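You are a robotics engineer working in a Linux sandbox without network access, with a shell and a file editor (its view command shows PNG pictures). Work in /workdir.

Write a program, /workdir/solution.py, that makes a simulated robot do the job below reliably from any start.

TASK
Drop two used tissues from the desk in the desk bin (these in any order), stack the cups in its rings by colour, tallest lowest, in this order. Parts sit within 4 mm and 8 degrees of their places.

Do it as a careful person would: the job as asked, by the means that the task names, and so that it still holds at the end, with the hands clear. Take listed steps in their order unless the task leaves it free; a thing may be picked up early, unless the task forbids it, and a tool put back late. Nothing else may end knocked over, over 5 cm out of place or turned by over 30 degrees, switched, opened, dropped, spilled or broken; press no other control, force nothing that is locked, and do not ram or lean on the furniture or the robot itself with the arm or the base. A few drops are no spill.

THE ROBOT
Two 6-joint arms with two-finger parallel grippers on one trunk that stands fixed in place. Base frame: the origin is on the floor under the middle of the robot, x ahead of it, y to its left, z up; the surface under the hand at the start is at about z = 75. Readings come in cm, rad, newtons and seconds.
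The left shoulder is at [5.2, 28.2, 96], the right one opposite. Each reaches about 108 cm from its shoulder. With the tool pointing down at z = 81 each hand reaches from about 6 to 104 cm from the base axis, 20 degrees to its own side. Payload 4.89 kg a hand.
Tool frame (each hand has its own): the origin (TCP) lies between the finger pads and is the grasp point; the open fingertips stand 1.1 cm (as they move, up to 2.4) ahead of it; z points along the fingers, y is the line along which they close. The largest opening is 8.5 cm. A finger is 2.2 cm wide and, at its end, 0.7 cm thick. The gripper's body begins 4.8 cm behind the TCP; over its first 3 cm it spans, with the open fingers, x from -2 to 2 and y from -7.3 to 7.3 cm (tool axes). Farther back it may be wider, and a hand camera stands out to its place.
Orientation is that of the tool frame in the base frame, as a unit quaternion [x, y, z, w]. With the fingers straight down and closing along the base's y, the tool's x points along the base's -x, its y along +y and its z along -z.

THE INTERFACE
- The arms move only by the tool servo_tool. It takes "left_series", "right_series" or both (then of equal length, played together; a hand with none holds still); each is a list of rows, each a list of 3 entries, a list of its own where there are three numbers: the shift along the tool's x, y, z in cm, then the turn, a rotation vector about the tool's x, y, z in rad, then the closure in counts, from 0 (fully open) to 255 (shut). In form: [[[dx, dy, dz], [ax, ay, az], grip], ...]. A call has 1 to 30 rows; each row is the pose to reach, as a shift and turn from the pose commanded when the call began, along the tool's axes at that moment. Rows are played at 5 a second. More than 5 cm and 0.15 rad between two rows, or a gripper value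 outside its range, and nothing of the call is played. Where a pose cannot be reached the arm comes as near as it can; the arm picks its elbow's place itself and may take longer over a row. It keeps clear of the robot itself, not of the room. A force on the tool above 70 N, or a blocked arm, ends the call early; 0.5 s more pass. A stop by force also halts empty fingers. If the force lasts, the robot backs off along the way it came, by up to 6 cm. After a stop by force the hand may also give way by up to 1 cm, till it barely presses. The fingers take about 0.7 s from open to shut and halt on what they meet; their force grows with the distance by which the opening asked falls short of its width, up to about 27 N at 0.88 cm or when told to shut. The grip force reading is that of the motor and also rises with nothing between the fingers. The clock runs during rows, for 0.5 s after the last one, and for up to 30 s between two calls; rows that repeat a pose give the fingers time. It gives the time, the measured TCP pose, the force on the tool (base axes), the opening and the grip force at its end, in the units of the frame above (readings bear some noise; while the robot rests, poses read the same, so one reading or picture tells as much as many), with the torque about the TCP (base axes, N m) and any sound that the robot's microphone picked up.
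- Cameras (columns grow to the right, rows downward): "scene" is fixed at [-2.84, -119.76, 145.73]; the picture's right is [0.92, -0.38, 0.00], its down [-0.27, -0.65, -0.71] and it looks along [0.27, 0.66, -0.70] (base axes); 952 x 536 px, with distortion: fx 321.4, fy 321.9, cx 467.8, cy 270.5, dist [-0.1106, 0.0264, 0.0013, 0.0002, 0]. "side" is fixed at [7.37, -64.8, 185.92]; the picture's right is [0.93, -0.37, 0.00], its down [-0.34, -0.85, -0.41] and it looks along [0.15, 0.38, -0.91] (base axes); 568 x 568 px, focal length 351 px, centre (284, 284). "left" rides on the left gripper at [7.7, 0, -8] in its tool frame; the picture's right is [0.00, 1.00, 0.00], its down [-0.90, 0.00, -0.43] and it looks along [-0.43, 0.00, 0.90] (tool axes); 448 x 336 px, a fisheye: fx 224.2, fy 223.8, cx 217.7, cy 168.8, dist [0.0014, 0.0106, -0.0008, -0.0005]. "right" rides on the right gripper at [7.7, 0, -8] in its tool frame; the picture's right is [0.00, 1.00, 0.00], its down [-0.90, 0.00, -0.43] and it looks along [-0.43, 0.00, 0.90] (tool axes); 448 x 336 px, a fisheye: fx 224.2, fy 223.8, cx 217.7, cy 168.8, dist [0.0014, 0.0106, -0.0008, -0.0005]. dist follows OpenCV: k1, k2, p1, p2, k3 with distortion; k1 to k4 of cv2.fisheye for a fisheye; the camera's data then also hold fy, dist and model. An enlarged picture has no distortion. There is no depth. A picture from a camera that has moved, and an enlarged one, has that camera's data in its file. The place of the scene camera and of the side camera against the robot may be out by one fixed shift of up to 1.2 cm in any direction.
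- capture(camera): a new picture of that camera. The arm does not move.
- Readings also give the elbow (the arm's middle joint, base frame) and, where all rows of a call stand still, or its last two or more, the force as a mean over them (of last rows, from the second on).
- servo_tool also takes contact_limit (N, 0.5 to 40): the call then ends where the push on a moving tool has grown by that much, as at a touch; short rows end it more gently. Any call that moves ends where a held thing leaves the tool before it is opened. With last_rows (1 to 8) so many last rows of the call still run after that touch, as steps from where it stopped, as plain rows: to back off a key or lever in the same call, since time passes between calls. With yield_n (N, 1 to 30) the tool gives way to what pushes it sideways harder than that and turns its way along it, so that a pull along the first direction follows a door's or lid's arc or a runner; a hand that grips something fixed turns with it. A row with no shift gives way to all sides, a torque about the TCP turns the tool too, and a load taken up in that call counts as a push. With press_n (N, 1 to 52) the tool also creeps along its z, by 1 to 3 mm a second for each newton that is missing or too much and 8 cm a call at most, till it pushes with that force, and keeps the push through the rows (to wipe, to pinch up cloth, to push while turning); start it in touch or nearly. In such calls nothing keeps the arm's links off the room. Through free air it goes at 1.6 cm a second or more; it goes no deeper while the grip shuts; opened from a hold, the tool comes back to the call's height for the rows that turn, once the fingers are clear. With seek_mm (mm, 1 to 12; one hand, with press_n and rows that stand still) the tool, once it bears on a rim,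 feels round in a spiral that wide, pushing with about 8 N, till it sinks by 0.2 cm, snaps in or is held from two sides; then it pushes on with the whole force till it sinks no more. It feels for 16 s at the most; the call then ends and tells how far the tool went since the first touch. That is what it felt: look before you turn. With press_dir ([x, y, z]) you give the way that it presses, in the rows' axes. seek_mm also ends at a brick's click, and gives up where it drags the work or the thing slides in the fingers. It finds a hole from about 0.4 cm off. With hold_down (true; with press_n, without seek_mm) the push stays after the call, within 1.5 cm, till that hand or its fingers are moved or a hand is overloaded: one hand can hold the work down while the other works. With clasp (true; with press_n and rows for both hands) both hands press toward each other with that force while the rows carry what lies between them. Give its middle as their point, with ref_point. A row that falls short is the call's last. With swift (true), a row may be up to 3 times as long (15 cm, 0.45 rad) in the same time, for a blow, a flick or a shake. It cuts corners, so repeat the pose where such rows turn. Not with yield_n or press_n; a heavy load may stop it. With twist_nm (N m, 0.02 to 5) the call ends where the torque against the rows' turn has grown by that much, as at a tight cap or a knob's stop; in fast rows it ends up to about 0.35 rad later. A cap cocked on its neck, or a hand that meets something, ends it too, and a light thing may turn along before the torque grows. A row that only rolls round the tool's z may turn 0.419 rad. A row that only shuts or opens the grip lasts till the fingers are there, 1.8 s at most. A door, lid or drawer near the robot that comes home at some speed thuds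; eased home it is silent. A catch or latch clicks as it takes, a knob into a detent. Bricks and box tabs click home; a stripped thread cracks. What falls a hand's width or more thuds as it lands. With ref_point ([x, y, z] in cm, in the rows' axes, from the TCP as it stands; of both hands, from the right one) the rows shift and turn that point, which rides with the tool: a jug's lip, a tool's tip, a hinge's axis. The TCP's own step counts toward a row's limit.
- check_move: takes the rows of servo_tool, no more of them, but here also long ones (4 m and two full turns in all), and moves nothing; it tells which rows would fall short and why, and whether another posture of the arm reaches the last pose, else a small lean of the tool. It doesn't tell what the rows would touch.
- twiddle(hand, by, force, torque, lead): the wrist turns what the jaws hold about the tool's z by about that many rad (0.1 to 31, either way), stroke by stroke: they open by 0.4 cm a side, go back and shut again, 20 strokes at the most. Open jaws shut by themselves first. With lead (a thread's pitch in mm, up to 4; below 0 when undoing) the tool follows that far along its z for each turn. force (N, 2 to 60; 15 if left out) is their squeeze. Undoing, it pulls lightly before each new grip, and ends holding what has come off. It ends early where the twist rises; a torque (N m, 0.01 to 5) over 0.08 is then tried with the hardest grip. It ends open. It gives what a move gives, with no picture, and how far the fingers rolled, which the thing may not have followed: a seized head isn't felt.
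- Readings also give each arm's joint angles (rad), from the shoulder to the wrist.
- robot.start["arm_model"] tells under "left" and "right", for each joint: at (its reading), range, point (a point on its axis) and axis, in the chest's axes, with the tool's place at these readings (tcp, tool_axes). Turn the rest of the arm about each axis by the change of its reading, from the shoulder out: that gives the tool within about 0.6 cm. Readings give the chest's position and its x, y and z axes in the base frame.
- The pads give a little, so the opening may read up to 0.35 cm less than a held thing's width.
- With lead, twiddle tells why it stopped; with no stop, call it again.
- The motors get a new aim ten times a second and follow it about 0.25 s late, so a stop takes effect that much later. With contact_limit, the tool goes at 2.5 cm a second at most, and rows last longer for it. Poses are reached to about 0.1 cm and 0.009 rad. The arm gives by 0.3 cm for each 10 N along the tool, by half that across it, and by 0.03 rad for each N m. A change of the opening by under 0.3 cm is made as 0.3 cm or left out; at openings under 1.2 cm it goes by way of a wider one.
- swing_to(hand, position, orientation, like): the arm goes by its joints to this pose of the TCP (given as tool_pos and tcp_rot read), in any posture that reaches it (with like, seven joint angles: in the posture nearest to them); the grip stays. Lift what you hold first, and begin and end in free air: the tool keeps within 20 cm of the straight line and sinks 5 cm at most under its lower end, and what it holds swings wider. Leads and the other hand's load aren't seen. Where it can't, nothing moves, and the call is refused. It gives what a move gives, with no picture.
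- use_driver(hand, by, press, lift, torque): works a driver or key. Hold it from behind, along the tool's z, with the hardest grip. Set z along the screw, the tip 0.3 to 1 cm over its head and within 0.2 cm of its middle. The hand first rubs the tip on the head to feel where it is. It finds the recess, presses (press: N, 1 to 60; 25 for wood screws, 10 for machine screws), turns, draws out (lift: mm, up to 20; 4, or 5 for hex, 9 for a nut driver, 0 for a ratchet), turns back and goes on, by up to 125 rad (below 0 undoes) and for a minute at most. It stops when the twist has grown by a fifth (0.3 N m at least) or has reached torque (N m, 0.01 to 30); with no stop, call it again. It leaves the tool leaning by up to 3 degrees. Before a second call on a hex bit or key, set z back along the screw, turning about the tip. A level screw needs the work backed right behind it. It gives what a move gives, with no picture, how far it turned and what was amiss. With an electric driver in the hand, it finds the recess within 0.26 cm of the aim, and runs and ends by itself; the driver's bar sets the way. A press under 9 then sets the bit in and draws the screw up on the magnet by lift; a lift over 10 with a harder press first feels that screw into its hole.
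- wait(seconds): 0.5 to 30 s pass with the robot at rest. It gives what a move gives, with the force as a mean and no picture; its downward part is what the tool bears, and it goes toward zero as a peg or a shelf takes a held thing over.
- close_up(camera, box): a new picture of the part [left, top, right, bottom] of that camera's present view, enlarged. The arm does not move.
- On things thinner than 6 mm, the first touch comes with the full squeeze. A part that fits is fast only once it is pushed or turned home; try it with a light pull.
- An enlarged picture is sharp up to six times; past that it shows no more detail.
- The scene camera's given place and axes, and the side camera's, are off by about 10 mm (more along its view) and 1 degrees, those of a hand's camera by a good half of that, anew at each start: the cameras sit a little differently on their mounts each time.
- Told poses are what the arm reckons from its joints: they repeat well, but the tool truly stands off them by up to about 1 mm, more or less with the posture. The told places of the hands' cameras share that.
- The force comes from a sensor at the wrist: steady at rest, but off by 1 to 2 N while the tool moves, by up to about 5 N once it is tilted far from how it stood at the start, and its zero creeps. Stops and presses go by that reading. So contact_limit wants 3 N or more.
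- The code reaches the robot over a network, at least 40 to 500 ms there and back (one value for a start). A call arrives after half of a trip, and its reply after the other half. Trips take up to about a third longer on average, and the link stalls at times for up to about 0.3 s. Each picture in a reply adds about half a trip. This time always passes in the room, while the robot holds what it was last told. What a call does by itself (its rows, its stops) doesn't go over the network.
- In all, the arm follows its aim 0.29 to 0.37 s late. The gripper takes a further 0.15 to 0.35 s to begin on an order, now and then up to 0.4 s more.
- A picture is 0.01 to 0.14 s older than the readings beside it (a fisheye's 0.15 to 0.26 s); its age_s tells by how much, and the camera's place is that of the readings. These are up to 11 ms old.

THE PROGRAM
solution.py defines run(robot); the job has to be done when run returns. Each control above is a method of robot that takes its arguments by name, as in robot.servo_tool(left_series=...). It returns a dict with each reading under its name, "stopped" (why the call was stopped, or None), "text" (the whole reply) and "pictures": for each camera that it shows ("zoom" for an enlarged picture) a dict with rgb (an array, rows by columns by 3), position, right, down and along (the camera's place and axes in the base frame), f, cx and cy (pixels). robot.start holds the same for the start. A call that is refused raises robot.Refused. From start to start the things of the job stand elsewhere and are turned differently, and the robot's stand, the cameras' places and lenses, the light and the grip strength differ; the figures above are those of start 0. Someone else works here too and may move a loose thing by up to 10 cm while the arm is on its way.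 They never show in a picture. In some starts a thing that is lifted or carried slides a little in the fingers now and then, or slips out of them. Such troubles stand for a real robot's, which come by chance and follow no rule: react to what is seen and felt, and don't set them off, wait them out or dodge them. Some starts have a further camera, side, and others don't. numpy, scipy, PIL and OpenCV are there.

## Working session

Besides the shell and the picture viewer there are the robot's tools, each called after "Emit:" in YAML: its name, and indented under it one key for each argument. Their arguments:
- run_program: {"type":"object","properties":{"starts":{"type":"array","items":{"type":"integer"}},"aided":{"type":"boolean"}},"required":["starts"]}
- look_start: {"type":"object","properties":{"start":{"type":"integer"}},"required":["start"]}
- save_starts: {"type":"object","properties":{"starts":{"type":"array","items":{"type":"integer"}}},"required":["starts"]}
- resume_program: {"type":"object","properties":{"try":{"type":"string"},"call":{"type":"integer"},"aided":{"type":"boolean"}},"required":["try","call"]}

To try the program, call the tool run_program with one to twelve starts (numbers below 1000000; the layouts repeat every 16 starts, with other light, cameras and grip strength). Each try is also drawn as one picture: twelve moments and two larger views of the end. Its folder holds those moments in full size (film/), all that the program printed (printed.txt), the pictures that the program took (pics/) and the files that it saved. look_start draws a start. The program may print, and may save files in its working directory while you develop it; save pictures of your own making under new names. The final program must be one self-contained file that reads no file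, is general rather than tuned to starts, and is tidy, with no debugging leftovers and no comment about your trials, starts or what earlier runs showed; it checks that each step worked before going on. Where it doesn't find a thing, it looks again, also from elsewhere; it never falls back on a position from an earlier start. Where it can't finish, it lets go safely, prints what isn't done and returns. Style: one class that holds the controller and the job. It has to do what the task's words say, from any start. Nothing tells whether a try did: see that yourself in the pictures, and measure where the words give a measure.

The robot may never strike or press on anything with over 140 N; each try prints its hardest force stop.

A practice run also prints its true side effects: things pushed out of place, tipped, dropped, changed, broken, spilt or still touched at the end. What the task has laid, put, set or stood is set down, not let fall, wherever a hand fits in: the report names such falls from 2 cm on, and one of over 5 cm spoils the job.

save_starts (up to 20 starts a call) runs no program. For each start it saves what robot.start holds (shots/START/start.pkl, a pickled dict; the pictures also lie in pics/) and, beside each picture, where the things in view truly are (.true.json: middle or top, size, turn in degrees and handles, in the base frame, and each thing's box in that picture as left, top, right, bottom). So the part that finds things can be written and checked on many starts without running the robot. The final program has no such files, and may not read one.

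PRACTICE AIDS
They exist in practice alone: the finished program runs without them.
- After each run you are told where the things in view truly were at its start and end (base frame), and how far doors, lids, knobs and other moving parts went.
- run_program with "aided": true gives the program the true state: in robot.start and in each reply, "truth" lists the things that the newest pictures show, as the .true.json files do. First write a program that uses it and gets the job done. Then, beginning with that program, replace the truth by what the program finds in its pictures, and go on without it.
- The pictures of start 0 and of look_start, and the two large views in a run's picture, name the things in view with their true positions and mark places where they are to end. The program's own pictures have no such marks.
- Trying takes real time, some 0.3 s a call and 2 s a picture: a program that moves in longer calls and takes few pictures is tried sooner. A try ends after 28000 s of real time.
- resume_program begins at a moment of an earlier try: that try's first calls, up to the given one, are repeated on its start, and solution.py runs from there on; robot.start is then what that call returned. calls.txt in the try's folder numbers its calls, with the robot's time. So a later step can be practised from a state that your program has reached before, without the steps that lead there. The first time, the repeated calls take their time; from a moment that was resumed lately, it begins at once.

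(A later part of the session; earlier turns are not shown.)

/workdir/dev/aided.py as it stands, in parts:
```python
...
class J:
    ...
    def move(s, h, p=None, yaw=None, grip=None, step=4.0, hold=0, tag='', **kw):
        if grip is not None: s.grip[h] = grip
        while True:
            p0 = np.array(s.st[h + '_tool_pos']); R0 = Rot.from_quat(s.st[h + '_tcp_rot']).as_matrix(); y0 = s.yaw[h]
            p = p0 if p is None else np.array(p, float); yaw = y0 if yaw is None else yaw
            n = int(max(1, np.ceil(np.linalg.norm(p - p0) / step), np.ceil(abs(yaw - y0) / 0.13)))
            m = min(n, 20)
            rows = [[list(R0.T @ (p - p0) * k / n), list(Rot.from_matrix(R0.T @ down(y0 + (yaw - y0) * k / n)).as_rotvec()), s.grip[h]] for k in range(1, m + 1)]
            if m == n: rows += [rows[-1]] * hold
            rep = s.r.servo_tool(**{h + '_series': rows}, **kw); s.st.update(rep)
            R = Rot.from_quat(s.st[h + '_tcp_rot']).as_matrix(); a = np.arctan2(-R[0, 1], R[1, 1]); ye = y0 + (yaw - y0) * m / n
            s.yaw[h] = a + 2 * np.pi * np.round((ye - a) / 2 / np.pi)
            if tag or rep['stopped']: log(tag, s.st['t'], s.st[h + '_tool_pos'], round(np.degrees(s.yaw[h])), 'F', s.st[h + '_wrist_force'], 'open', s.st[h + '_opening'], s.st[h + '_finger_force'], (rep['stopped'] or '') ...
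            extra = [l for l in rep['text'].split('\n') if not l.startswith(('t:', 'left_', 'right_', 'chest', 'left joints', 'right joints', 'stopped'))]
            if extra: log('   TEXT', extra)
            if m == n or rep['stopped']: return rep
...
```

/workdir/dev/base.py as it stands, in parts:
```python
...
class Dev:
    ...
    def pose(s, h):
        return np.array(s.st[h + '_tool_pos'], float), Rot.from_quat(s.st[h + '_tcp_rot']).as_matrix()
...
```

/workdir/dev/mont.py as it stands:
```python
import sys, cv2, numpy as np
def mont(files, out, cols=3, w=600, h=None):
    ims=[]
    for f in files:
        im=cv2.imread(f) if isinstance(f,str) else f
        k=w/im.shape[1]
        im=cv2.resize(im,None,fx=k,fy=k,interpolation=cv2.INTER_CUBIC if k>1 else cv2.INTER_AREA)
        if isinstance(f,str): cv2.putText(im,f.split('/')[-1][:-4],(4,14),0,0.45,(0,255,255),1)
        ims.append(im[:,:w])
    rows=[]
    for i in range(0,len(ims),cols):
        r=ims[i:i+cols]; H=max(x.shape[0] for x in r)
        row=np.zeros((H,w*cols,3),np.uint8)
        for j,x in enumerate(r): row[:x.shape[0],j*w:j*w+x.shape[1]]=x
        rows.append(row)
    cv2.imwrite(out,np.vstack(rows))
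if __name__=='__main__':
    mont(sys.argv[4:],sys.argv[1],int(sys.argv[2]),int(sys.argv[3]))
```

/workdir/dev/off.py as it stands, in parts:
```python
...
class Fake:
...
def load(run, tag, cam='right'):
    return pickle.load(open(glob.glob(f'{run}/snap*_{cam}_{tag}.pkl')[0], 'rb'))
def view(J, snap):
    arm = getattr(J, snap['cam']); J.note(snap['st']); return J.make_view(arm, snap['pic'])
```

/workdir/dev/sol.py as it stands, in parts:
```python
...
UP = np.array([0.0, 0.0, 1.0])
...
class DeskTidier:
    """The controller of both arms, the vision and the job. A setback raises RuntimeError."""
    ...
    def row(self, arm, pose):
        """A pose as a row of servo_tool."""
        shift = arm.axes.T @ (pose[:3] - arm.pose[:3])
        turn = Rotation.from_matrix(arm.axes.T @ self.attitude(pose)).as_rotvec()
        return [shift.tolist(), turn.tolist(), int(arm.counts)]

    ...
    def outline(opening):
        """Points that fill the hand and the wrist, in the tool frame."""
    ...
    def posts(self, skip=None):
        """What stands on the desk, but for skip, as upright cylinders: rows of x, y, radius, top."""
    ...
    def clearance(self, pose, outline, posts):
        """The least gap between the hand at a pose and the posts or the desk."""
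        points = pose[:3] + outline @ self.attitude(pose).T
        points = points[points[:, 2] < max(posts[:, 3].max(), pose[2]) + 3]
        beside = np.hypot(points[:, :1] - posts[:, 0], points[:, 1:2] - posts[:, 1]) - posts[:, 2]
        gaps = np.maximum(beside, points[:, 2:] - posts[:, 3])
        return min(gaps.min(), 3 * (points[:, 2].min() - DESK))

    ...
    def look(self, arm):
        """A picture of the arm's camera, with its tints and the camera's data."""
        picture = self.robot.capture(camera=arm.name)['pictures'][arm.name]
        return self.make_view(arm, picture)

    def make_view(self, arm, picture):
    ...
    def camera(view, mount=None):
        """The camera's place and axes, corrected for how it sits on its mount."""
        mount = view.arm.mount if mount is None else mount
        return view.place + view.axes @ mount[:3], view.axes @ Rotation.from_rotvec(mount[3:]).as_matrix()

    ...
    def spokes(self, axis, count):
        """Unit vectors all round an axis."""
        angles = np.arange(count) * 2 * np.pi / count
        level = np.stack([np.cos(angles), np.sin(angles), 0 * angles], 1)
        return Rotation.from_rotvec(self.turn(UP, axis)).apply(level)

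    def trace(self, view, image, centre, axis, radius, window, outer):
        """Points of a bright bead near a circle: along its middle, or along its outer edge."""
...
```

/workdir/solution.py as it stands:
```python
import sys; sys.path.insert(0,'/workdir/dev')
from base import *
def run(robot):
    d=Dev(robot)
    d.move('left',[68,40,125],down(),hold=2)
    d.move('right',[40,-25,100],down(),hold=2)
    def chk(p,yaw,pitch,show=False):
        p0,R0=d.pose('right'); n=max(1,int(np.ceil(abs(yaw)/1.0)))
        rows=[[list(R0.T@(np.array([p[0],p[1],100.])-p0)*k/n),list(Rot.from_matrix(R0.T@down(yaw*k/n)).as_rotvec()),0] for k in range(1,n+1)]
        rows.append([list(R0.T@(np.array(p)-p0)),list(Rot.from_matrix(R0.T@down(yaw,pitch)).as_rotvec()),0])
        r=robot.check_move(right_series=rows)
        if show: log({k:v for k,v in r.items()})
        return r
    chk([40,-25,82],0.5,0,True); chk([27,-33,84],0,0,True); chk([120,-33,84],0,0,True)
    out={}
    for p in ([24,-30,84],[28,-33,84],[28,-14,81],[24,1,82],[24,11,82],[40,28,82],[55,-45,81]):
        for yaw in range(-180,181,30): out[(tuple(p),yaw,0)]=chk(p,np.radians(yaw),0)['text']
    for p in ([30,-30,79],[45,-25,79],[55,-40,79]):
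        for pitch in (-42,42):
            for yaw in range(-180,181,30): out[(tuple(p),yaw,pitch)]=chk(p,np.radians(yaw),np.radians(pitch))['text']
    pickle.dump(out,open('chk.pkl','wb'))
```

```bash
        best = None
        for slide in (0.0, 0.7, 1.4, -0.7, 2.1):
            rim = self.fit_circle(view, centre - slide * axis, axis, held.kind.radius, tilts=True)
            if rim and np.linalg.norm(rim.centre - arm.pose[:3]) < 2.6 and rim.axis @ axis > 0.85:
                best = rim if best is None or rim.support > best.support else best
                if best.support > 0.75:
                    break
        if best is None or best.support < 0.45:
            self.held = None
            raise RuntimeError(f'the {held.kind.name} slipped out of the fingers')
        held.centre, held.axis = (best.centre - arm.pose[:3]) @ arm.axes, best.axis @ arm.axes

    def upright(self, centre, yaw):
        """The pose that holds the held cup upright with the middle of its rim at centre."""
        pose = np.r_[centre, yaw, self.turn(self.held.axis, -UP)[:2]]
        pose[:3] -= self.attitude(pose) @ self.held.centre
        return pose

    def carry(self, goal):
        """Take the held cup to above a pose, just clear of what stands on the way."""
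        arm, posts = self.right, self.posts()
        for _ in range(4):
            hang = self.held.kind.height + max(self.held.centre[2], 0) + 2.0
            path = np.array([arm.pose] + self.between(arm.pose, goal, 1.5, 0.1))
            gaps = np.hypot(path[:, :1] - posts[:, 0], path[:, 1:2] - posts[:, 1]) - posts[:, 2]
            least = np.maximum(np.where(gaps < 6.5, posts[:, 3], DESK + 1.0).max(1) + hang,
                               np.where(gaps < 9.0, posts[:, 3], DESK).max(1) + 4.0)
            least[-1] = max(least[-1], goal[2])
            steps = np.arange(len(path))
            path[:, 2] = (least - 1.5 * abs(steps[:, None] - steps)).max(1)
            arrived = self.move(arm, path[0], step=2.0) and self.move(arm, *path[1:], step=2.5)
            view = self.look(arm)
            self.see_held(view)
            if arrived:
                return view
        raise RuntimeError('the right hand does not get to where the cup should go')

    def approach(self, cup):
        """Bring the open fingers round a standing cup's rim, looking on the way down."""
        arm, kind = self.right, cup.kind
        point = cup.centre - kind.depth * UP
        poses = [np.r_[point, yaw, 0, lean] for lean in (0, 0.3, -0.3) for yaw in self.yaws(arm, point)]
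        pose = self.choose(arm, poses, (8.5 - kind.approach / 30, 2 * kind.radius - 0.5), cup)
        if pose is None:
            raise RuntimeError(f'there is no room to take the {kind.name}')
        self.grip(arm, kind.approach)
        if not self.travel(arm, self.at_height(pose, max(cup.centre[2] + 9, 94.0))):
            raise RuntimeError(f'the right hand does not get over the {kind.name}')
        for over, shift in ((3.5, 1.2), (-kind.depth, 0.5), (None, 0.5)):
            rim = self.fit_circle(self.look(arm), cup.centre, cup.axis, kind.radius)
            if rim is None or rim.support < 0.5 or np.linalg.norm(rim.centre - cup.centre) > shift:
                raise RuntimeError(f'the {kind.name} is no longer where it was')
            cup.centre = rim.centre
            if over is not None:
                pose[:3] = cup.centre + over * UP
                limits = dict(step=1.5) if over > 3 else dict(step=0.5, contact_limit=4)
                if not self.move(arm, pose, **limits):
                    raise RuntimeError(f'the fingers do not get round the {kind.name}')

    def take(self, cup):
        """Close gently, step by step, on the cup between the fingers."""
        arm = self.right
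        for counts in cup.kind.squeeze:
            self.grip(arm, counts)
        self.held = Record(kind=cup.kind, centre=(cup.centre - arm.pose[:3]) @ arm.axes,
                           axis=cup.axis @ arm.axes, origin=cup.centre)
        self.cups = [other for other in self.cups if other is not cup]
        self.see_held(self.look(arm))

    def lower(self, centre, yaw):
        """Lower the held cup, upright, till its rim is at centre, and let go once it is there."""
        arm, kind = self.right, self.held.kind
        for _ in range(3):
            self.carry(self.upright(centre + (kind.height / 2) * UP, yaw))
            pose = self.upright(centre, yaw)
            self.move(arm, self.at_height(pose, arm.pose[2]), step=1.0)
            self.move(arm, pose, step=0.5, contact_limit=3)
            self.see_held(self.look(arm))
            miss = arm.pose[:3] + arm.axes @ self.held.centre - centre
            if np.linalg.norm(miss[:2]) < 0.5 and miss[2] < 1.0 and (arm.axes @ self.held.axis)[2] > 0.99:
                self.grip(arm, kind.release, rows=4)
                self.held = None
                self.move(arm, self.at_height(arm.pose, arm.pose[2] + 4), step=1.0)
                return
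        raise RuntimeError(f'the {kind.name} does not go down into its place')

    def stack(self, ring):
        """Put the held cup in a ring or in the top cup there."""
        arm, kind, level = self.right, self.held.kind, ring.level
        centre = np.r_[ring.centre, self.seat(ring, level)]
        pose = self.choose(arm, [self.upright(centre, yaw) for yaw in self.yaws(arm, centre)],
                           (8.5 - kind.release / 30, 2 * kind.radius - 0.5), ring)
        if pose is None:
            raise RuntimeError(f'there is no room at the {ring.colour} ring')
        view = self.carry(self.overhead(ring.centre, max(pose[2] + 8, 96.0), pose[3]))
        spot = self.read_ring(view, ring)
        if ring.level != level or np.linalg.norm(spot - ring.centre) > 0.8:
            raise RuntimeError(f'the {ring.colour} ring is not as it was')
        self.lower(np.r_[spot, ring.rim.centre[2] + ring.step if level else centre[2] + 0.1], pose[3])
        self.inspect(ring, pose[3])
        if ring.level != level + 1:
            raise RuntimeError(f'the {kind.name} did not stay in its ring')

    def fetch(self, kind):
        """Find a cup of a kind, looking from one place after another, and grip it."""
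        for vantage in self.vantages((38, -26)):
            cups = [cup for cup in self.scan_cups(vantage=vantage) if cup.kind is kind]
            if cups:
                cup = min(cups, key=lambda cup: np.linalg.norm(cup.centre[:2] - self.bin.centre))
                self.approach(cup)
                return self.take(cup)
        raise RuntimeError(f'no {kind.name} is to be seen')

    def free_hand(self):
        """After a setback: stand a held cup back on the desk, and lift the open hand clear."""
        arm = self.right
        if self.held is not None:
            try:
                self.lower(self.held.origin, 0.0)
            except RuntimeError as setback:
                self.report(setback)
        self.held = None
        self.grip(arm, min(arm.counts, BROWN['approach']) if arm.counts > WHITE['squeeze'][-1] else 0)
        self.rise(arm)

    def stack_cups(self):
        """Fill both rings. Every setback is followed by a fresh look at the bin."""
        calibrated = measured = False
        for ring in self.rings:
            setbacks = 0
            while setbacks < 5 and not (measured and ring.level >= len(ring.cups)):
                try:
                    if not calibrated:
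                        self.calibrate()
                        calibrated = True
                    if not measured:
                        self.measure_bin()
                        measured = True
                        continue
                    self.fetch(ring.cups[ring.level])
                    self.stack(ring)
                except RuntimeError as setback:
                    self.report(setback)
                    self.free_hand()
                    setbacks, measured = setbacks + 1, False

    # ------------------------------------------------------------------ the job

    @staticmethod
    def report(setback):
        print(f'Setback: {setback}.')

    def run(self):
        undone = []
        self.travel(self.right, np.r_[38, -26, OVERVIEW, 0, 0, 0])
        if not self.clear_tissues():
            undone.append('the tissues are not both in the bin')
        self.travel(self.left, np.r_[66, self.desk[:, 1].max() - 13, 124, 0, 0, 0])
        self.stack_cups()
        undone += [f'the {ring.colour} ring holds {ring.level} of its {len(ring.cups)} cups'
                   for ring in self.rings if ring.level < len(ring.cups)]
        self.rise(self.right, OVERVIEW)
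        print('Not done: ' + '; '.join(undone) + '.' if undone else 'Done.')


def run(robot):
    DeskTidier(robot).run()
E
cat > dev/off.py <<'E'
import sys; sys.path.insert(0,'/workdir/dev')
import pickle, glob, json, time, numpy as np, cv2
import sol
from sol import *
from mont import mont
class Fake:
    def __init__(s, st): s.start = st
def load(run, tag, cam='right'):
    return pickle.load(open(glob.glob(f'{run}/snap*_{cam}_{tag}.pkl')[0], 'rb'))
def view(J, snap):
    arm = getattr(J, snap['cam']); J.note(snap['st']); return J.make_view(arm, snap['pic'])
E
cat > dev/o1.py <<'E'
from off import *
np.set_printoptions(suppress=True,linewidth=200)
for s in (0,3,5,6,24):
    run=f'runs/004_start{s}'; T=pickle.load(open(run+'/truth.pkl','rb'))
    cups=np.array([[*t['centre'][:2],t['foot_top_z'][1]-.12] for t in T if 'cup' in t['name']])
    sn=load(run,'survey1'); J=DeskTidier(Fake(sn['st'])); t0=time.time()
    vs=[view(J,load(run,t)) for t in ('survey1','cups0','cups1','cups2','survey2')]
    mid=cups[:,:2].mean(0)
    for slack in (2.5,1.2):
        S=[J.find_standing(v,mid,25.,slack) for v in vs]; print([len(x) for x in S],end=' '); J.adjust_mount(vs,S)
    print(s,J.right.mount[:3].round(2),np.degrees(J.right.mount[3:]).round(2),'old',pickle.load(open(run+'/m.pkl','rb'))[:3].round(2),round(time.time()-t0,1))
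    for v in vs[:3]:
        C=J.find_standing(v,mid,25.); print('   ',' '.join(f"{c.kind.name[:2]}{(c.centre-cups[np.linalg.norm(cups-c.centre,axis=1).argmin()]).round(2)}{c.support:.2f}/{J.wall_tint(v,c,c.kind.radius)[0]:.2f}" for c in C))
    b=[t for t in T if t['name']=='desk bin'][0]; a=np.radians(b['yaw']); J.place_bin(np.array(b['centre'][:2])-4.4*np.array([np.cos(a),np.sin(a)]),a)
    out=[]
    for k in range(3):
        v=view(J,load(run,f'ring{k}'))
        for r in J.rings:
            try: out.append(str((J.read_ring(v,r)-r.centre).round(2))+str(r.level))
            except RuntimeError as e: out.append('FAIL')
    print('    rings',*out)
E
python3 dev/o1.py
```

```text
[5, 5, 5, 5, 5] [5, 5, 5, 5, 5] 0 [ 0.28 -0.23  0.86] [-0.31 -0.26 -0.25] old [ 0.19 -0.25  0.86] 3.2
    ta[-0.05 -0.02  0.01]0.99/-0.11 sh[ 0.02  0.04 -0.16]1.00/-0.08 co[-0.13  0.21  0.31]1.00/0.31 co[-0.21  0.01  0.23]0.93/0.28 co[0.03 0.04 0.  ]1.00/0.27
    ta[ 0.03  0.03 -0.11]1.00/-0.09 sh[ 0.01  0.07 -0.07]1.00/-0.10 co[-0.02  0.18  0.14]1.00/0.37 co[-0.09  0.01  0.07]1.00/0.36 co[ 0.06  0.05 -0.02]1.00/0.26
    ta[-0.02  0.01  0.01]1.00/-0.11 sh[ 0.02  0.09 -0.08]1.00/-0.07 co[-0.11 -0.04  0.05]1.00/0.30 co[-0.03  0.1   0.01]1.00/0.34 co[0.05 0.06 0.  ]1.00/0.27
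    rings [-0.08 -0.05]0 [-0.1  -0.01]0 [-0.06 -0.08]0 [-0.1  -0.02]0 [-0.02 -0.05]0 [-0.07 -0.03]0
[5, 5, 5, 5, 5] [5, 5, 5, 5, 5] 3 [-0.44 -0.04 -0.86] [ 0.23 -0.08 -0.37] old [-0.55 -0.14 -0.91] 3.0
    ta[-0.07 -0.03  0.04]0.96/-0.09 sh[-0.05  0.05 -0.21]1.00/-0.06 co[-0.17  0.2   0.52]0.92/0.19 co[-0.22  0.03  0.5 ]1.00/0.17 co[-0.06  0.02 -0.01]1.00/0.21
    sh[-0.07  0.03 -0.13]1.00/-0.11 ta[-0.    0.   -0.04]1.00/-0.07 co[-0.12  0.37  0.47]0.83/0.28 co[-0.09  0.08  0.08]1.00/0.29 co[-0.05  0.03 -0.06]1.00/0.25
    ta[-0.04  0.    0.03]0.99/-0.11 sh[-0.06  0.07 -0.08]1.00/-0.07 co[-0.13  0.03  0.11]1.00/0.26 co[-0.15  0.14  0.22]0.92/0.28 co[-0.06  0.02 -0.01]1.00/0.26
    rings [0.05 0.11]0 [0.21 0.09]0 [0.04 0.1 ]0 [0.16 0.13]0 [0.08 0.1 ]0 [0.19 0.03]0
[5, 5, 5, 5, 5] [5, 5, 5, 5, 5] 5 [-0.01 -0.67  0.21] [-0.3  -0.11  1.03] old [-0.13 -0.75  0.15] 2.9
    ta[-0.03 -0.07  0.01]0.94/-0.13 sh[ 0.06 -0.13 -0.03]1.00/-0.09 co[-0.08 -0.07  0.07]1.00/0.26 co[ 0.01 -0.12  0.09]0.93/0.27 co[-0.12 -0.03  0.27]0.90/0.29
    ta[ 0.01 -0.02 -0.  ]1.00/-0.07 sh[ 0.06 -0.1   0.01]1.00/-0.10 co[-0.01  0.18  0.4 ]0.96/0.36 co[-0.06  0.05  0.21]1.00/0.39 co[ 0.07 -0.08  0.04]1.00/0.28
    ta[-0.03 -0.03  0.07]1.00/-0.11 sh[ 0.07 -0.09  0.  ]1.00/-0.07 co[-0.05 -0.02  0.05]1.00/0.32 co[-0.04 -0.01  0.06]1.00/0.36 co[ 0.03 -0.09  0.12]1.00/0.27
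    rings [-0.04 -0.09]0 [-0.   -0.03]0 [-0.04 -0.1 ]0 [ 0.01 -0.  ]0 [-0.02 -0.1 ]0 [ 0.   -0.07]0
[5, 5, 5, 5, 5] [5, 5, 5, 5, 5] 6 [-0.06 -0.66 -1.16] [-0.18  0.26  0.41] old [-0.15 -0.76 -1.15] 3.1
    ta[-0.    0.04 -0.04]0.96/-0.10 sh[ 0.01  0.03 -0.16]1.00/-0.07 co[-0.04  0.06  0.24]1.00/0.20 co[0.02 0.09 0.01]1.00/0.21 co[-0.03  0.13  0.29]0.97/0.17
    sh[ 0.02  0.01 -0.1 ]1.00/-0.11 ta[ 0.06  0.09 -0.04]1.00/-0.08 co[0.02 0.34 0.42]0.92/0.28 co[0.05 0.11 0.01]0.99/0.31 co[ 0.06  0.1  -0.02]1.00/0.26
    ta[ 0.03  0.08 -0.03]0.99/-0.12 sh[ 0.03  0.05 -0.08]1.00/-0.07 co[-0.03  0.09  0.08]1.00/0.25 co[-0.03  0.14  0.09]0.97/0.29 co[0.03 0.1  0.04]1.00/0.25
    rings [0.04 0.06]0 [-0.06  0.02]0 [0.01 0.09]0 [-0.06  0.04]0 [0.02 0.01]0 [-0.05  0.01]0
[5, 5, 5, 5, 5] [5, 5, 5, 5, 5] 24 [ 0.3  -0.09 -0.31] [-0.39  0.12 -0.68] old [ 0.15 -0.11 -0.34] 2.9
    ta[-0.1  -0.02  0.16]0.97/-0.10 sh[-0.03  0.05 -0.01]1.00/-0.07 co[-0.17  0.09  0.4 ]0.99/0.25 co[-0.05  0.09  0.25]0.99/0.27 co[-0.   -0.04  0.11]1.00/0.24
    sh[-0.    0.09  0.09]1.00/-0.11 ta[0.03 0.04 0.04]1.00/-0.09 co[-0.01  0.36  0.48]0.82/0.32 co[-0.02  0.17  0.19]1.00/0.33 co[0.06 0.03 0.11]1.00/0.26
    ta[-0.02  0.05  0.08]0.99/-0.12 sh[-0.02  0.11  0.02]1.00/-0.07 co[-0.11  0.12  0.27]1.00/0.29 co[-0.02  0.17  0.24]0.99/0.33 co[0.03 0.04 0.06]1.00/0.26
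    rings [0.01 0.13]0 [0.05 0.02]0 [-0.02  0.07]0 [ 0.01 -0.02]0 [0.04 0.11]0 [0.08 0.02]0
```

```bash
cd /workdir; cat > dev/wrap.py <<'E'
import sys; sys.path.insert(0,'/workdir/dev')
import pickle, time, traceback, numpy as np
import sol
from sol import *
np.set_printoptions(suppress=True, linewidth=200, precision=2)
def log(*a): open('log.txt','a').write(' '.join(str(x) for x in a)+'\n')
class Spy:
    def __init__(s, r): s.r=r; s.start=r.start; s.Refused=r.Refused; s.n=0; s.t=r.start.get('t',0); s.truth=r.start.get('truth',[]); s.st=dict(r.start); s.snaps=[]
    def __getattr__(s, name):
        def f(**kw):
            s.n+=1
            try: rep=getattr(s.r,name)(**kw)
            except Exception as e: log('REFUSED',name,e); raise
            if name=='capture':
                s.truth=rep.get('truth',[]); s.pic=rep['pictures'][kw['camera']]
            if 't' in rep: s.t=rep['t']; s.st=rep
            if name=='servo_tool':
                extra=[l[:150] for l in rep['text'].split('\n') if not l.startswith(('t:','left_','right_','chest','left joints','right joints','truth'))]
                if extra: log('   #',s.n,'t',s.t,extra)
            return rep
        return f
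class Logged(DeskTidier):
    def __init__(s, robot):
        super().__init__(Spy(robot)); s.views=[]
    def say(s,*a): log(f'#{s.robot.n} t{s.robot.t:.0f}',*a)
    def report(s,e): s.say('SETBACK',e)
    def true(s,word,near):
        T=[t for t in s.robot.truth if word in t['name']]
        return min(T,key=lambda t:np.linalg.norm(np.array(t['centre'])-near)) if T else None
    def look(s,arm):
        v=super().look(arm)
        s.views.append(dict(n=s.robot.n,cam=arm.name,pic=s.robot.pic,pose=arm.pose.copy(),axes=arm.axes.copy(),mount=arm.mount.copy(),wood=arm.wood,truth=[t for t in s.robot.truth if any(w in t['name'] for w in ('cup','tissue','bin'))],by=[f.name for f in traceback.extract_stack()[-4:-1] if 'sol' in f.filename][-1:],held=s.held and Record(**vars(s.held)),bin=s.bin,desk=s.desk,rings=[Record(**vars(r)) for r in s.rings]))
        return v
    def calibrate(s):
        super().calibrate(); s.say('mount',s.right.mount[:3],np.degrees(s.right.mount[3:]))
    def place_bin(s,c,yaw):
        super().place_bin(c,yaw); t=s.true('desk bin',0)
        if t:
            a=np.radians(t['yaw']); s.say('bin err',c-np.array(t['centre'][:2])+4.4*np.array([np.cos(a),np.sin(a)]),round((np.degrees(yaw)-t['yaw']+180)%360-180,1))
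    def find_tissues(s,v,*a):
        r=super().find_tissues(v,*a); s.say('tissues',np.array(r).round(1).tolist(),'true',[t['centre'] for t in s.robot.truth if 'tissue' in t['name']]); return r
    def see_held(s,v):
        super().see_held(v); h=s.held; a=s.right; c=a.pose[:3]+a.axes@h.centre; n=a.axes@h.axis; mid=c-n*(h.kind.height-.12)/2; t=s.true('cup',mid)
        s.say('  held',h.centre,np.degrees(h.axis[:2]).round(1),'z',round(a.pose[2],1),'open',a.opening,a.squeeze,*(('err',mid-t['centre'],'tilt',round(np.degrees(np.arccos(n[2])),1),t['tilt']) if t else ()))
    def choose(s,arm,poses,openings,skip=None,**k):
        p=super().choose(arm,poses,openings,skip,**k)
        if p is not None: s.say('  pose',p[:3].round(1),np.degrees(p[3:]).round(),'gap',round(s.clearance(p,np.vstack([s.outline(o) for o in openings]),s.posts(skip)),2))
        return p
    def take(s,cup): s.say('TAKE',cup.kind.name,cup.centre); return super().take(cup)
    def read_ring(s,v,r):
        p=super().read_ring(v,r); s.say('  ring',r.colour,'level',r.level,p-r.centre,r.rim and round(r.rim.centre[2],2)); return p
    def run(s):
        t0=time.process_time()
        try: super().run()
        except Exception: log(traceback.format_exc()); print('CRASH')
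        s.say('END cpu',round(time.process_time()-t0)); pickle.dump(s.views,open('views.pkl','wb'))
E
cat > dev/devsol.py <<'E'
import sys; sys.path.insert(0,'/workdir/dev')
from wrap import Logged
def run(robot): Logged(robot).run()
E
cp dev/devsol.py solution.py
```

```text
(no output)
```

Emit:
run_program:
  starts: [20]
  aided: true

```text
start 20: the program ran to its end; ended at 265 s after 167 calls; force stops 0; side effects: none; picture: runs/010_start20/film.png
truly, at the start (base frame, cm): used tissue middle [44.0, 44.4, 76.1], its own corners [[38.3, 48.0, 79.3], [38.0, 37.5, 75.2], [51.3, 38.8, 78.4], [51.3, 52.1, 75.0]], 75% lying open; desk bin middle [52.7, 1.0, 79.6], turned -22.0 degrees; used tissue middle [42.9, 26.3, 76.1], its own corners [[34.7, 34.1, 75.0], [38.8, 24.2, 77.0], [49.5, 19.6, 78.5], [47.5, 29.7, 78.3]], 69% lying open; tall used paper cup middle [57.1, -20.6, 80.8], turned 174.0 degrees; short used paper cup middle [41.5, -33.4, 79.8], turned 150.0 degrees; used coffee cup middle [43.9, -21.2, 78.0], turned -69.0 degrees; used coffee cup middle [54.9, -36.7, 78.0], turned -93.0 degrees; used coffee cup middle [44.8, -45.3, 78.0], turned -70.0 degrees; bottle cap middle [80.5, -33.7, 94.0], turned -90.0 degrees; drinking bottle middle [80.5, -33.5, 84.5], turned -90.0 degrees; large notebook middle [67.5, 22.1, 75.2], turned -118.0 degrees; large notebook cover middle [68.7, 22.3, 75.5], turned to -0.0 degrees (shut 0.0, open 175.0); charging plug middle [61.5, -41.9, 75.4], turned 90.0 degrees
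truly, at the end (base frame, cm): used tissue middle [47.9, 0.0, 77.6], its own corners [[39.6, 7.1, 76.2], [43.8, -4.6, 78.6], [51.0, -4.3, 76.8], [53.4, 1.1, 78.6]], 45% lying open; desk bin middle [52.7, 1.0, 79.6], turned -22.0 degrees; used tissue middle [48.3, 6.2, 78.3], its own corners [[42.2, 6.9, 80.3], [44.8, -0.2, 78.8], [56.6, 2.7, 79.6], [54.6, 10.6, 76.2]], 47% lying open; tall used paper cup middle [67.0, 1.9, 82.6], turned 161.0 degrees; short used paper cup middle [41.5, -33.4, 79.8], turned 150.0 degrees; used coffee cup middle [43.9, -21.2, 78.0], turned -69.0 degrees; used coffee cup middle [54.9, -36.7, 78.0], turned -93.0 degrees; used coffee cup middle [44.8, -45.3, 78.0], turned -70.0 degrees; click pad middle [76.8, 2.3, 76.6], slid to -0.0 (shut 0.0, open 0.1); laptop lid middle [99.2, 2.0, 86.5], turned to 115.5 degrees (shut 0.0, open 115.0); space key middle [81.9, 2.5, 76.6], slid to -0.0 (shut 0.0, open 0.1); second alt key middle [82.0, -4.3, 76.6], slid to -0.0 (shut 0.0, open 0.1); letter b key middle [83.7, 3.7, 76.6], slid to -0.0 (shut 0.0, open 0.1); back arrow key middle [82.0, -6.3, 76.6], slid to -0.0 (shut 0.0, open 0.1); laptop middle [83.3, 1.8, 75.9], turned -89.0 degrees; letter x key middle [83.6, 9.3, 76.6], slid to -0.0 (shut 0.0, open 0.1)
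truly, parts that move: large notebook cover turns from 0 (shut) to 175 (open) degrees: -0 at the start, -0 to -0 on the way, -0 at the end; click pad slides from 0 (shut) to 1 (open) mm: -0 at the start, -0 to -0 on the way, -0 at the end; earbud case lid turns from 0 (shut) to 105 (open) degrees: -0 at the start, -0 to -0 on the way, -0 at the end; small notebook cover turns from 0 (shut) to 175 (open) degrees: -0 at the start, -0 to -0 on the way, -0 at the end; ctrl key slides from 0 (shut) to 1 (open) mm: -0 at the start, -0 to -0 on the way, -0 at the end; fn key slides from 0 (shut) to 1 (open) mm: -0 at the start, -0 to -0 on the way, -0 at the end; space key slides from 0 (shut) to 1 (open) mm: -0 at the start, -0 to -0 on the way, -0 at the end; shift key slides from 0 (shut) to 1 (open) mm: -0 at the start, -0 to -0 on the way, -0 at the end
Not done: the white ring holds 0 of its 2 cups; the brown ring holds 0 of its 3 cups.
```

```bash
cd /workdir; cut -c1-230 runs/010_start20/log.txt | head -70
```

```text
#5 t8 bin err [-0.34  1.  ] 0.0
#7 t11 tissues [[42.8, 27.4], [44.1, 45.1]] true [[44.0, 44.4, 76.1], [42.9, 26.3, 76.1]]
#9 t13   pose [42.8 27.4 77.6] [-2.  0.  0.] gap 1.12
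#12 t17 tissues [[43.4, 27.1], [43.6, 44.4]] true [[44.0, 44.4, 76.1], [42.9, 26.3, 76.1]]
#28 t53 tissues [[43.9, 45.0]] true [[47.9, 0.7, 77.9], [44.0, 44.4, 76.1]]
#30 t55   pose [43.9 45.  77.6] [2. 0. 0.] gap 1.12
#33 t59 tissues [[43.7, 45.1]] true [[47.9, 0.7, 77.9], [44.0, 44.4, 76.1]]
#49 t96 tissues [] true [[47.9, 0.0, 77.6], [48.3, 6.2, 78.3]]
   # 50 t 99.0 ['the left forearm leant on something, up to 94 N', 'hardest press of base, trunk or arm so far: 80 N', 'stops so far: 1', 'stopped in row 10 (left hand): the arm was blocked; the commanded pose is now the measured 
   # 52 t 101.2 ['the left forearm leant on something, up to 36 N', 'hardest press of base, trunk or arm so far: 80 N', 'stops so far: 2', 'stopped in row 3 (left hand): the arm was blocked; the commanded pose is now the measured 
   # 54 t 103.7 ['the left forearm leant on something, up to 9 N', 'hardest press of base, trunk or arm so far: 80 N', 'stops so far: 2']
   # 56 t 106.9 ['the left forearm leant on something, up to 10 N', 'hardest press of base, trunk or arm so far: 80 N', 'stops so far: 2']
   # 58 t 110.4 ['the left forearm leant on something, up to 11 N', 'hardest press of base, trunk or arm so far: 80 N', 'stops so far: 2']
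   # 60 t 114.0 ['the left forearm leant on something, up to 10 N', 'hardest press of base, trunk or arm so far: 80 N', 'stops so far: 2']
   # 61 t 115.5 ['the left forearm leant on something, up to 11 N', 'hardest press of base, trunk or arm so far: 80 N', 'stops so far: 2']
   # 63 t 117.1 ['the left forearm leant on something, up to 11 N', 'hardest press of base, trunk or arm so far: 80 N', 'stops so far: 2']
   # 64 t 120.3 ['the left forearm leant on something, up to 11 N', 'hardest press of base, trunk or arm so far: 80 N', 'stops so far: 2']
   # 66 t 123.8 ['the left forearm leant on something, up to 11 N', 'hardest press of base, trunk or arm so far: 80 N', 'stops so far: 2']
#67 t124 mount [ 0.13  0.23 -0.49] [-0.35 -0.41 -0.  ]
   # 68 t 130.4 ['the left forearm leant on something, up to 12 N', 'hardest press of base, trunk or arm so far: 80 N', 'stops so far: 2']
   # 70 t 132.7 ['the left forearm leant on something, up to 11 N', 'hardest press of base, trunk or arm so far: 80 N', 'stops so far: 2']
#71 t133 bin err [-0.27  0.11] 0.0
   # 72 t 135.4 ['the left forearm leant on something, up to 11 N', 'hardest press of base, trunk or arm so far: 80 N', 'stops so far: 2']
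#73 t135   ring white level 0 [ 0.19 -0.11] None
   # 74 t 137.4 ['the left forearm leant on something, up to 14 N', 'hardest press of base, trunk or arm so far: 80 N', 'stops so far: 2']
#75 t137   ring brown level 0 [ 0.22 -0.13] None
#75 t137 bin err [-0.08 -0.06] 0.2
   # 76 t 140.9 ['the left forearm leant on something, up to 14 N', 'hardest press of base, trunk or arm so far: 80 N', 'stops so far: 2']
#78 t141   pose [ 57.  -20.8  85.7] [3. 0. 0.] gap 3.81
   # 79 t 142.9 ['the left forearm leant on something, up to 10 N', 'hardest press of base, trunk or arm so far: 80 N', 'stops so far: 2']
   # 80 t 145.4 ['the left forearm leant on something, up to 12 N', 'hardest press of base, trunk or arm so far: 80 N', 'stops so far: 2']
   # 81 t 147.4 ['the left forearm leant on something, up to 10 N', 'hardest press of base, trunk or arm so far: 80 N', 'stops so far: 2']
   # 83 t 149.6 ['the left forearm leant on something, up to 10 N', 'hardest press of base, trunk or arm so far: 80 N', 'stops so far: 2']
   # 85 t 152.7 ['the left forearm leant on something, up to 10 N', 'hardest press of base, trunk or arm so far: 80 N', 'stops so far: 2']
#86 t153 TAKE tall cup [ 57.07 -20.69  86.47]
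   # 87 t 154.5 ['the left forearm leant on something, up to 10 N', 'hardest press of base, trunk or arm so far: 80 N', 'stops so far: 2']
   # 88 t 155.7 ['the left forearm leant on something, up to 10 N', 'hardest press of base, trunk or arm so far: 80 N', 'stops so far: 2']
   # 89 t 157.5 ['the left forearm leant on something, up to 10 N', 'hardest press of base, trunk or arm so far: 80 N', 'stops so far: 2']
#90 t158   held [-0.22 -0.09 -0.34] [ 2.9 -0.4] z 85.7 open 6.88 0.7 err [ 0.48 -0.12 -0.34] tilt 3.0 0
#91 t158   pose [64.5  1.6 86.8] [-1.  0.  3.] gap 1.93
   # 92 t 159.4 ['the left forearm leant on something, up to 11 N', 'hardest press of base, trunk or arm so far: 80 N', 'stops so far: 2']
   # 93 t 164.6 ['the left forearm leant on something, up to 10 N', 'hardest press of base, trunk or arm so far: 80 N', 'stops so far: 2']
#94 t165   held [-0.27 -0.14 -0.27] [ 3.3 -0.2] z 96.0 open 6.84 0.5 err [ 0.6  -0.17 -0.38] tilt 3.2 0
#94 t165   ring white level 0 [0.01 0.04] None
   # 95 t 166.5 ['the left forearm leant on something, up to 11 N', 'hardest press of base, trunk or arm so far: 80 N', 'stops so far: 2']
   # 96 t 168.9 ['the left forearm leant on something, up to 13 N', 'hardest press of base, trunk or arm so far: 80 N', 'stops so far: 2']
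#97 t169   held [-0.25 -0.14 -0.25] [ 3.1 -0.6] z 98.2 open 6.84 0.2 err [ 0.56 -0.14 -0.38] tilt 0.3 3
   # 98 t 170.5 ['the left forearm leant on something, up to 10 N', 'hardest press of base, trunk or arm so far: 80 N', 'stops so far: 2']
   # 99 t 175.3 ['the left forearm leant on something, up to 11 N', 'hardest press of base, trunk or arm so far: 80 N', 'stops so far: 2', 'stopped in row 21 (right hand): the held thing left the tool; the commanded pose is now th
#101 t176 SETBACK the tall cup slipped out of the fingers
   # 102 t 178.2 ['the left forearm leant on something, up to 10 N', 'hardest press of base, trunk or arm so far: 80 N', 'stops so far: 2']
   # 103 t 180.2 ['the left forearm leant on something, up to 11 N', 'hardest press of base, trunk or arm so far: 80 N', 'stops so far: 2']
   # 104 t 182.6 ['the left forearm leant on something, up to 14 N', 'hardest press of base, trunk or arm so far: 80 N', 'stops so far: 2']
   # 106 t 184.8 ['the left forearm leant on something, up to 12 N', 'hardest press of base, trunk or arm so far: 80 N', 'stops so far: 2']
#107 t185 bin err [-0.45  0.09] 0.0
   # 108 t 187.4 ['the left forearm leant on something, up to 12 N', 'hardest press of base, trunk or arm so far: 80 N', 'stops so far: 2']
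#109 t187 SETBACK the white ring is not where it was expected
   # 110 t 188.8 ['the left forearm leant on something, up to 12 N', 'hardest press of base, trunk or arm so far: 80 N', 'stops so far: 2']
   # 111 t 191.6 ['the left forearm leant on something, up to 14 N', 'hardest press of base, trunk or arm so far: 80 N', 'stops so far: 2']
   # 113 t 193.9 ['the left forearm leant on something, up to 17 N', 'hardest press of base, trunk or arm so far: 80 N', 'stops so far: 2']
#114 t194 bin err [-0.45  0.09] 0.0
   # 115 t 196.5 ['the left forearm leant on something, up to 16 N', 'hardest press of base, trunk or arm so far: 80 N', 'stops so far: 2']
#116 t196 SETBACK the white ring is not where it was expected
   # 117 t 197.9 ['the left forearm leant on something, up to 15 N', 'hardest press of base, trunk or arm so far: 80 N', 'stops so far: 2']
   # 118 t 200.7 ['the left forearm leant on something, up to 17 N', 'hardest press of base, trunk or arm so far: 80 N', 'stops so far: 2']
   # 120 t 203.9 ['the left forearm leant on something, up to 14 N', 'hardest press of base, trunk or arm so far: 80 N', 'stops so far: 2']
#121 t204 bin err [-0.45  0.09] 0.0
   # 122 t 206.5 ['the left forearm leant on something, up to 15 N', 'hardest press of base, trunk or arm so far: 80 N', 'stops so far: 2']
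#123 t206 SETBACK the white ring is not where it was expected
   # 124 t 207.9 ['the left forearm leant on something, up to 14 N', 'hardest press of base, trunk or arm so far: 80 N', 'stops so far: 2']
```

```bash
cd /workdir; ls runs/010_start20/film; sed -n '48,53p' runs/010_start20/calls.txt | cut -c1-250; python3 dev/mont.py v/a.png 2 800 runs/010_start20/film/0[45]*.png start0/pics/000_scene.png pics/*scene*.png 2>/dev/null || python3 dev/mont.py v/a.png 2 800 runs/010_start20/film/0[45]*.png start0/pics/000_scene.png
```

```text
00_0s.png
01_19s.png
02_41s.png
03_59s.png
04_80s.png
05_99s.png
06_114s.png
07_137s.png
08_165s.png
09_197s.png
10_231s.png
11_265s.png
48 95.5 s servo_tool
49 95.6 s capture
50 99.0 s servo_tool
51 100.1 s wait
52 101.2 s servo_tool
53 102.3 s wait
```

View /workdir/v/a.png

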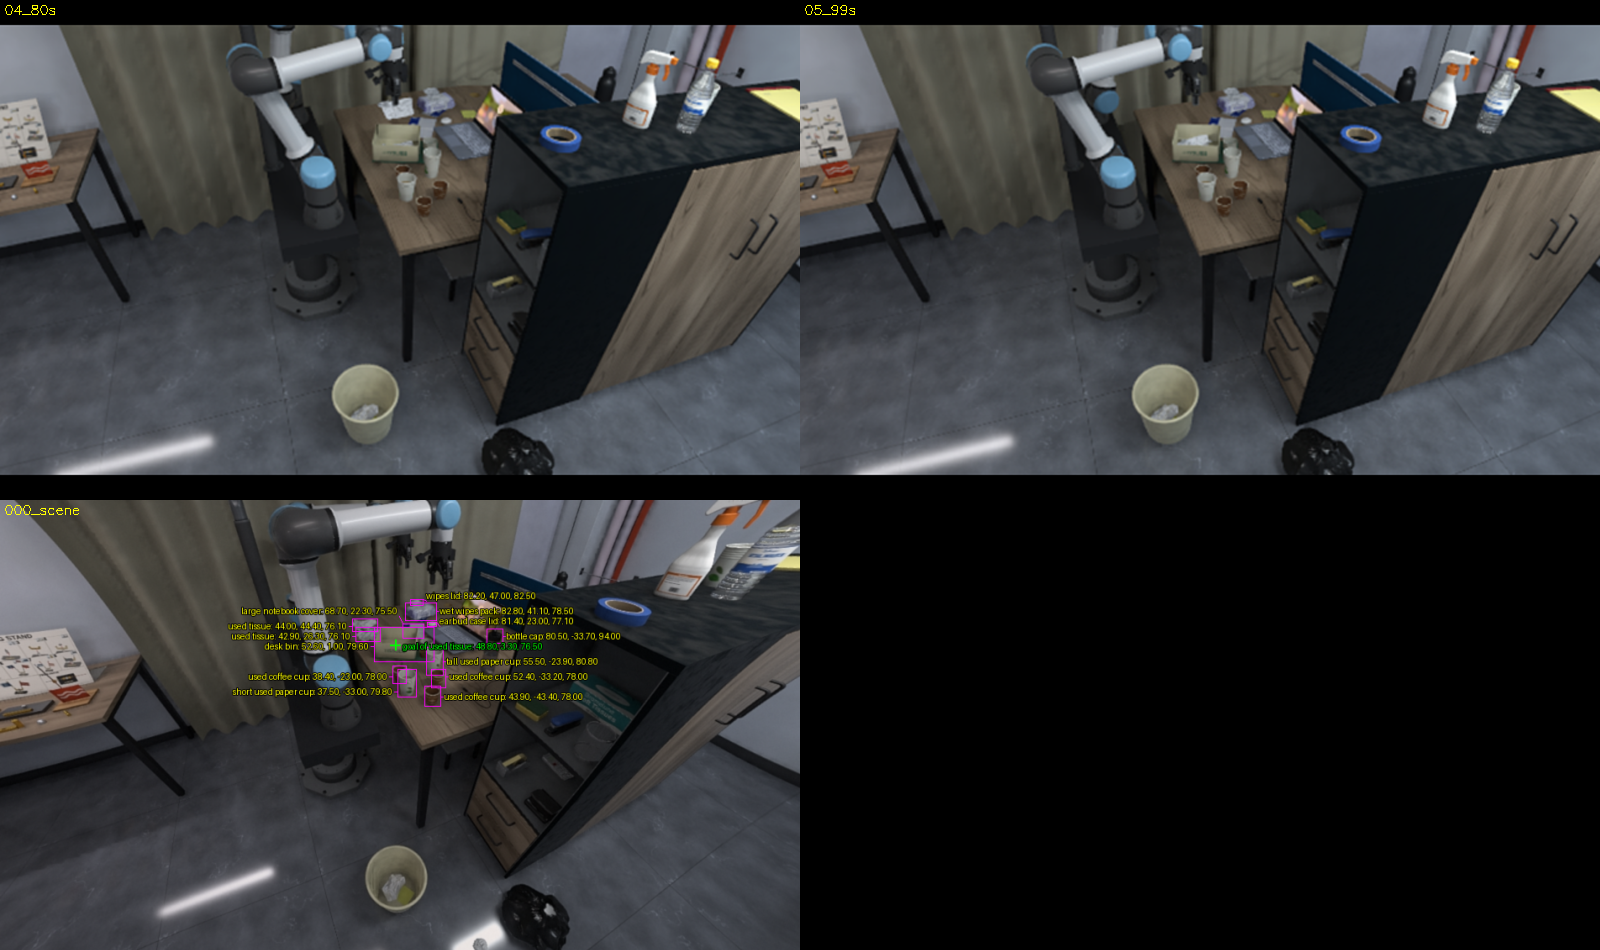

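```bash
cd /workdir; cat > dev/o2.py <<'E'
from off import *
np.set_printoptions(suppress=True,linewidth=200,precision=1)
V=pickle.load(open('runs/010_start20/views.pkl','rb'))
v=[v for v in V if v['n']>49][0]; print(v['desk'].T)
d=pickle.load(open('shots/0/start.pkl','rb'))
m=d['arm_model']['left']
print({k:(v if k!='joints' else '') for k,v in m.items()})
for j in m['joints']: print(j)
E
python3 dev/o2.py; grep -n 'leant\|hardest' runs/00[5-8]*/log.txt | head -3; grep -n "leant" runs/010_start20/log.txt | head -1 | cut -c1-400
```

```text
[[ 73.1  73.   69.5  29.2  29.   29.   29.5  29.7  35.7  58.6  73.2  73.2]
 [ 63.6  64.   64.   58.   57.5  20.5  -3.5 -12.  -12.   12.1  33.5  57. ]]
{'at': [0.05568, 0.20403, 0.0, 1.3905, 1.59349, 1.57167, 0.05603], 'range': [[-2.96706, 2.96706], [-1.65806, 1.95477], [0.0, 0.0], [0.03491, 2.86234], [-1.15192, 4.76475], [-2.96706, 2.96706], [-3.05433, 3.05433]], 'point': [[6.0, 42.0, 0.0], [5.23, 28.22, 0.0], [5.23, 28.22, 0.0], [14.56, 40.82, 41.62], [53.69, 38.64, 40.69], [52.98, 25.96, 40.69], [62.95, 25.41, 30.68]], 'axis': [[0.0, 0.0, -1.0], [0.0556, 0.9985, 0.0], [0.0, 0.0, 0.0], [0.0556, 0.9985, 0.0], [-0.0556, -0.9985, 0.0], [0.9985, -0.0556, -0.001], [0.0009, -0.0009, 1.0]], 'slides': [False, False, False, False, False, False, False], 'tcp': [62.94, 25.43, 16.48], 'tool_axes': [[-1.0, -0.0003, 0.0009], [-0.0003, 1.0, 0.0009], [-0.0009, 0.0009, -1.0]]}
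9:   # 50 t 99.0 ['the left forearm leant on something, up to 94 N', 'hardest press of base, trunk or arm so far: 80 N', 'stops so far: 1', 'stopped in row 10 (left hand): the arm was blocked; the commanded pose is now the measured one']Traceback (most recent call last):
  File "/workdir/dev/o2.py", line 8, in <module>
    for j in m['joints']: print(j)
             ~^^^^^^^^^^
KeyError: 'joints'
```

```bash
cd /workdir; cat >> dev/off.py <<'E'
np.set_printoptions(suppress=True,linewidth=200,precision=2)
ST=pickle.load(open('/workdir/shots/0/start.pkl','rb'))
def restore(v):
    J=DeskTidier(Fake(ST)); arm=getattr(J,v['cam']); arm.pose=v['pose'].copy(); arm.axes=v['axes']; arm.mount=v['mount']; arm.wood=v['wood']
    J.held=v['held'] and Record(**vars(v['held'])); J.bin=v['bin']; J.desk=v['desk']; J.rings=v['rings']
    return J,J.make_view(arm,v['pic'])
def pix(J,view,P):
    place,axes=J.camera(view); l=(np.asarray(P)-place)@axes; r=np.hypot(l[...,0],l[...,1])+1e-9; a=np.arctan2(r,l[...,2])
    return view.middle+view.focal*l[...,:2]*(a*np.polyval([*view.lens[::-1],1],a*a)/r)[...,None]
def draw(J,view,sets,k=3,box=None):
    im=cv2.resize(view.rgb[...,::-1].astype(np.uint8),None,fx=k,fy=k,interpolation=cv2.INTER_CUBIC)
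    for P,col in sets:
        for p in pix(J,view,P).reshape(-1,2): cv2.circle(im,tuple(int(round(x)) for x in (p+.5)*k-.5),1,col,-1)
    return im if box is None else im[box[1]*k:box[3]*k,box[0]*k:box[2]*k]
def views(run): return pickle.load(open(glob.glob(f'/workdir/runs/{run}')[0]+'/views.pkl','rb'))
E
cat > dev/o3.py <<'E'
from off import *
V=views('010_start20'); ims=[]
for v in V:
    if v['n'] in (86,94):
        J,w=restore(v); t=[t for t in v['truth'] if 'tall' in t['name']][0]; c=np.r_[t['centre'][:2],t['foot_top_z'][1]-.12]
        P=J.trace(w,w.rgb[...,1:].mean(2),c,UP,3.7,.3,False)
        ims.append(draw(J,w,[(c+J.spokes(UP,72)*3.7,(0,255,0)),(P,(0,0,255))],4,(120,100,320,310)))
mont(ims,'v/a.png',2,800)
E
python3 dev/o3.py
```

```text
(no output)
```

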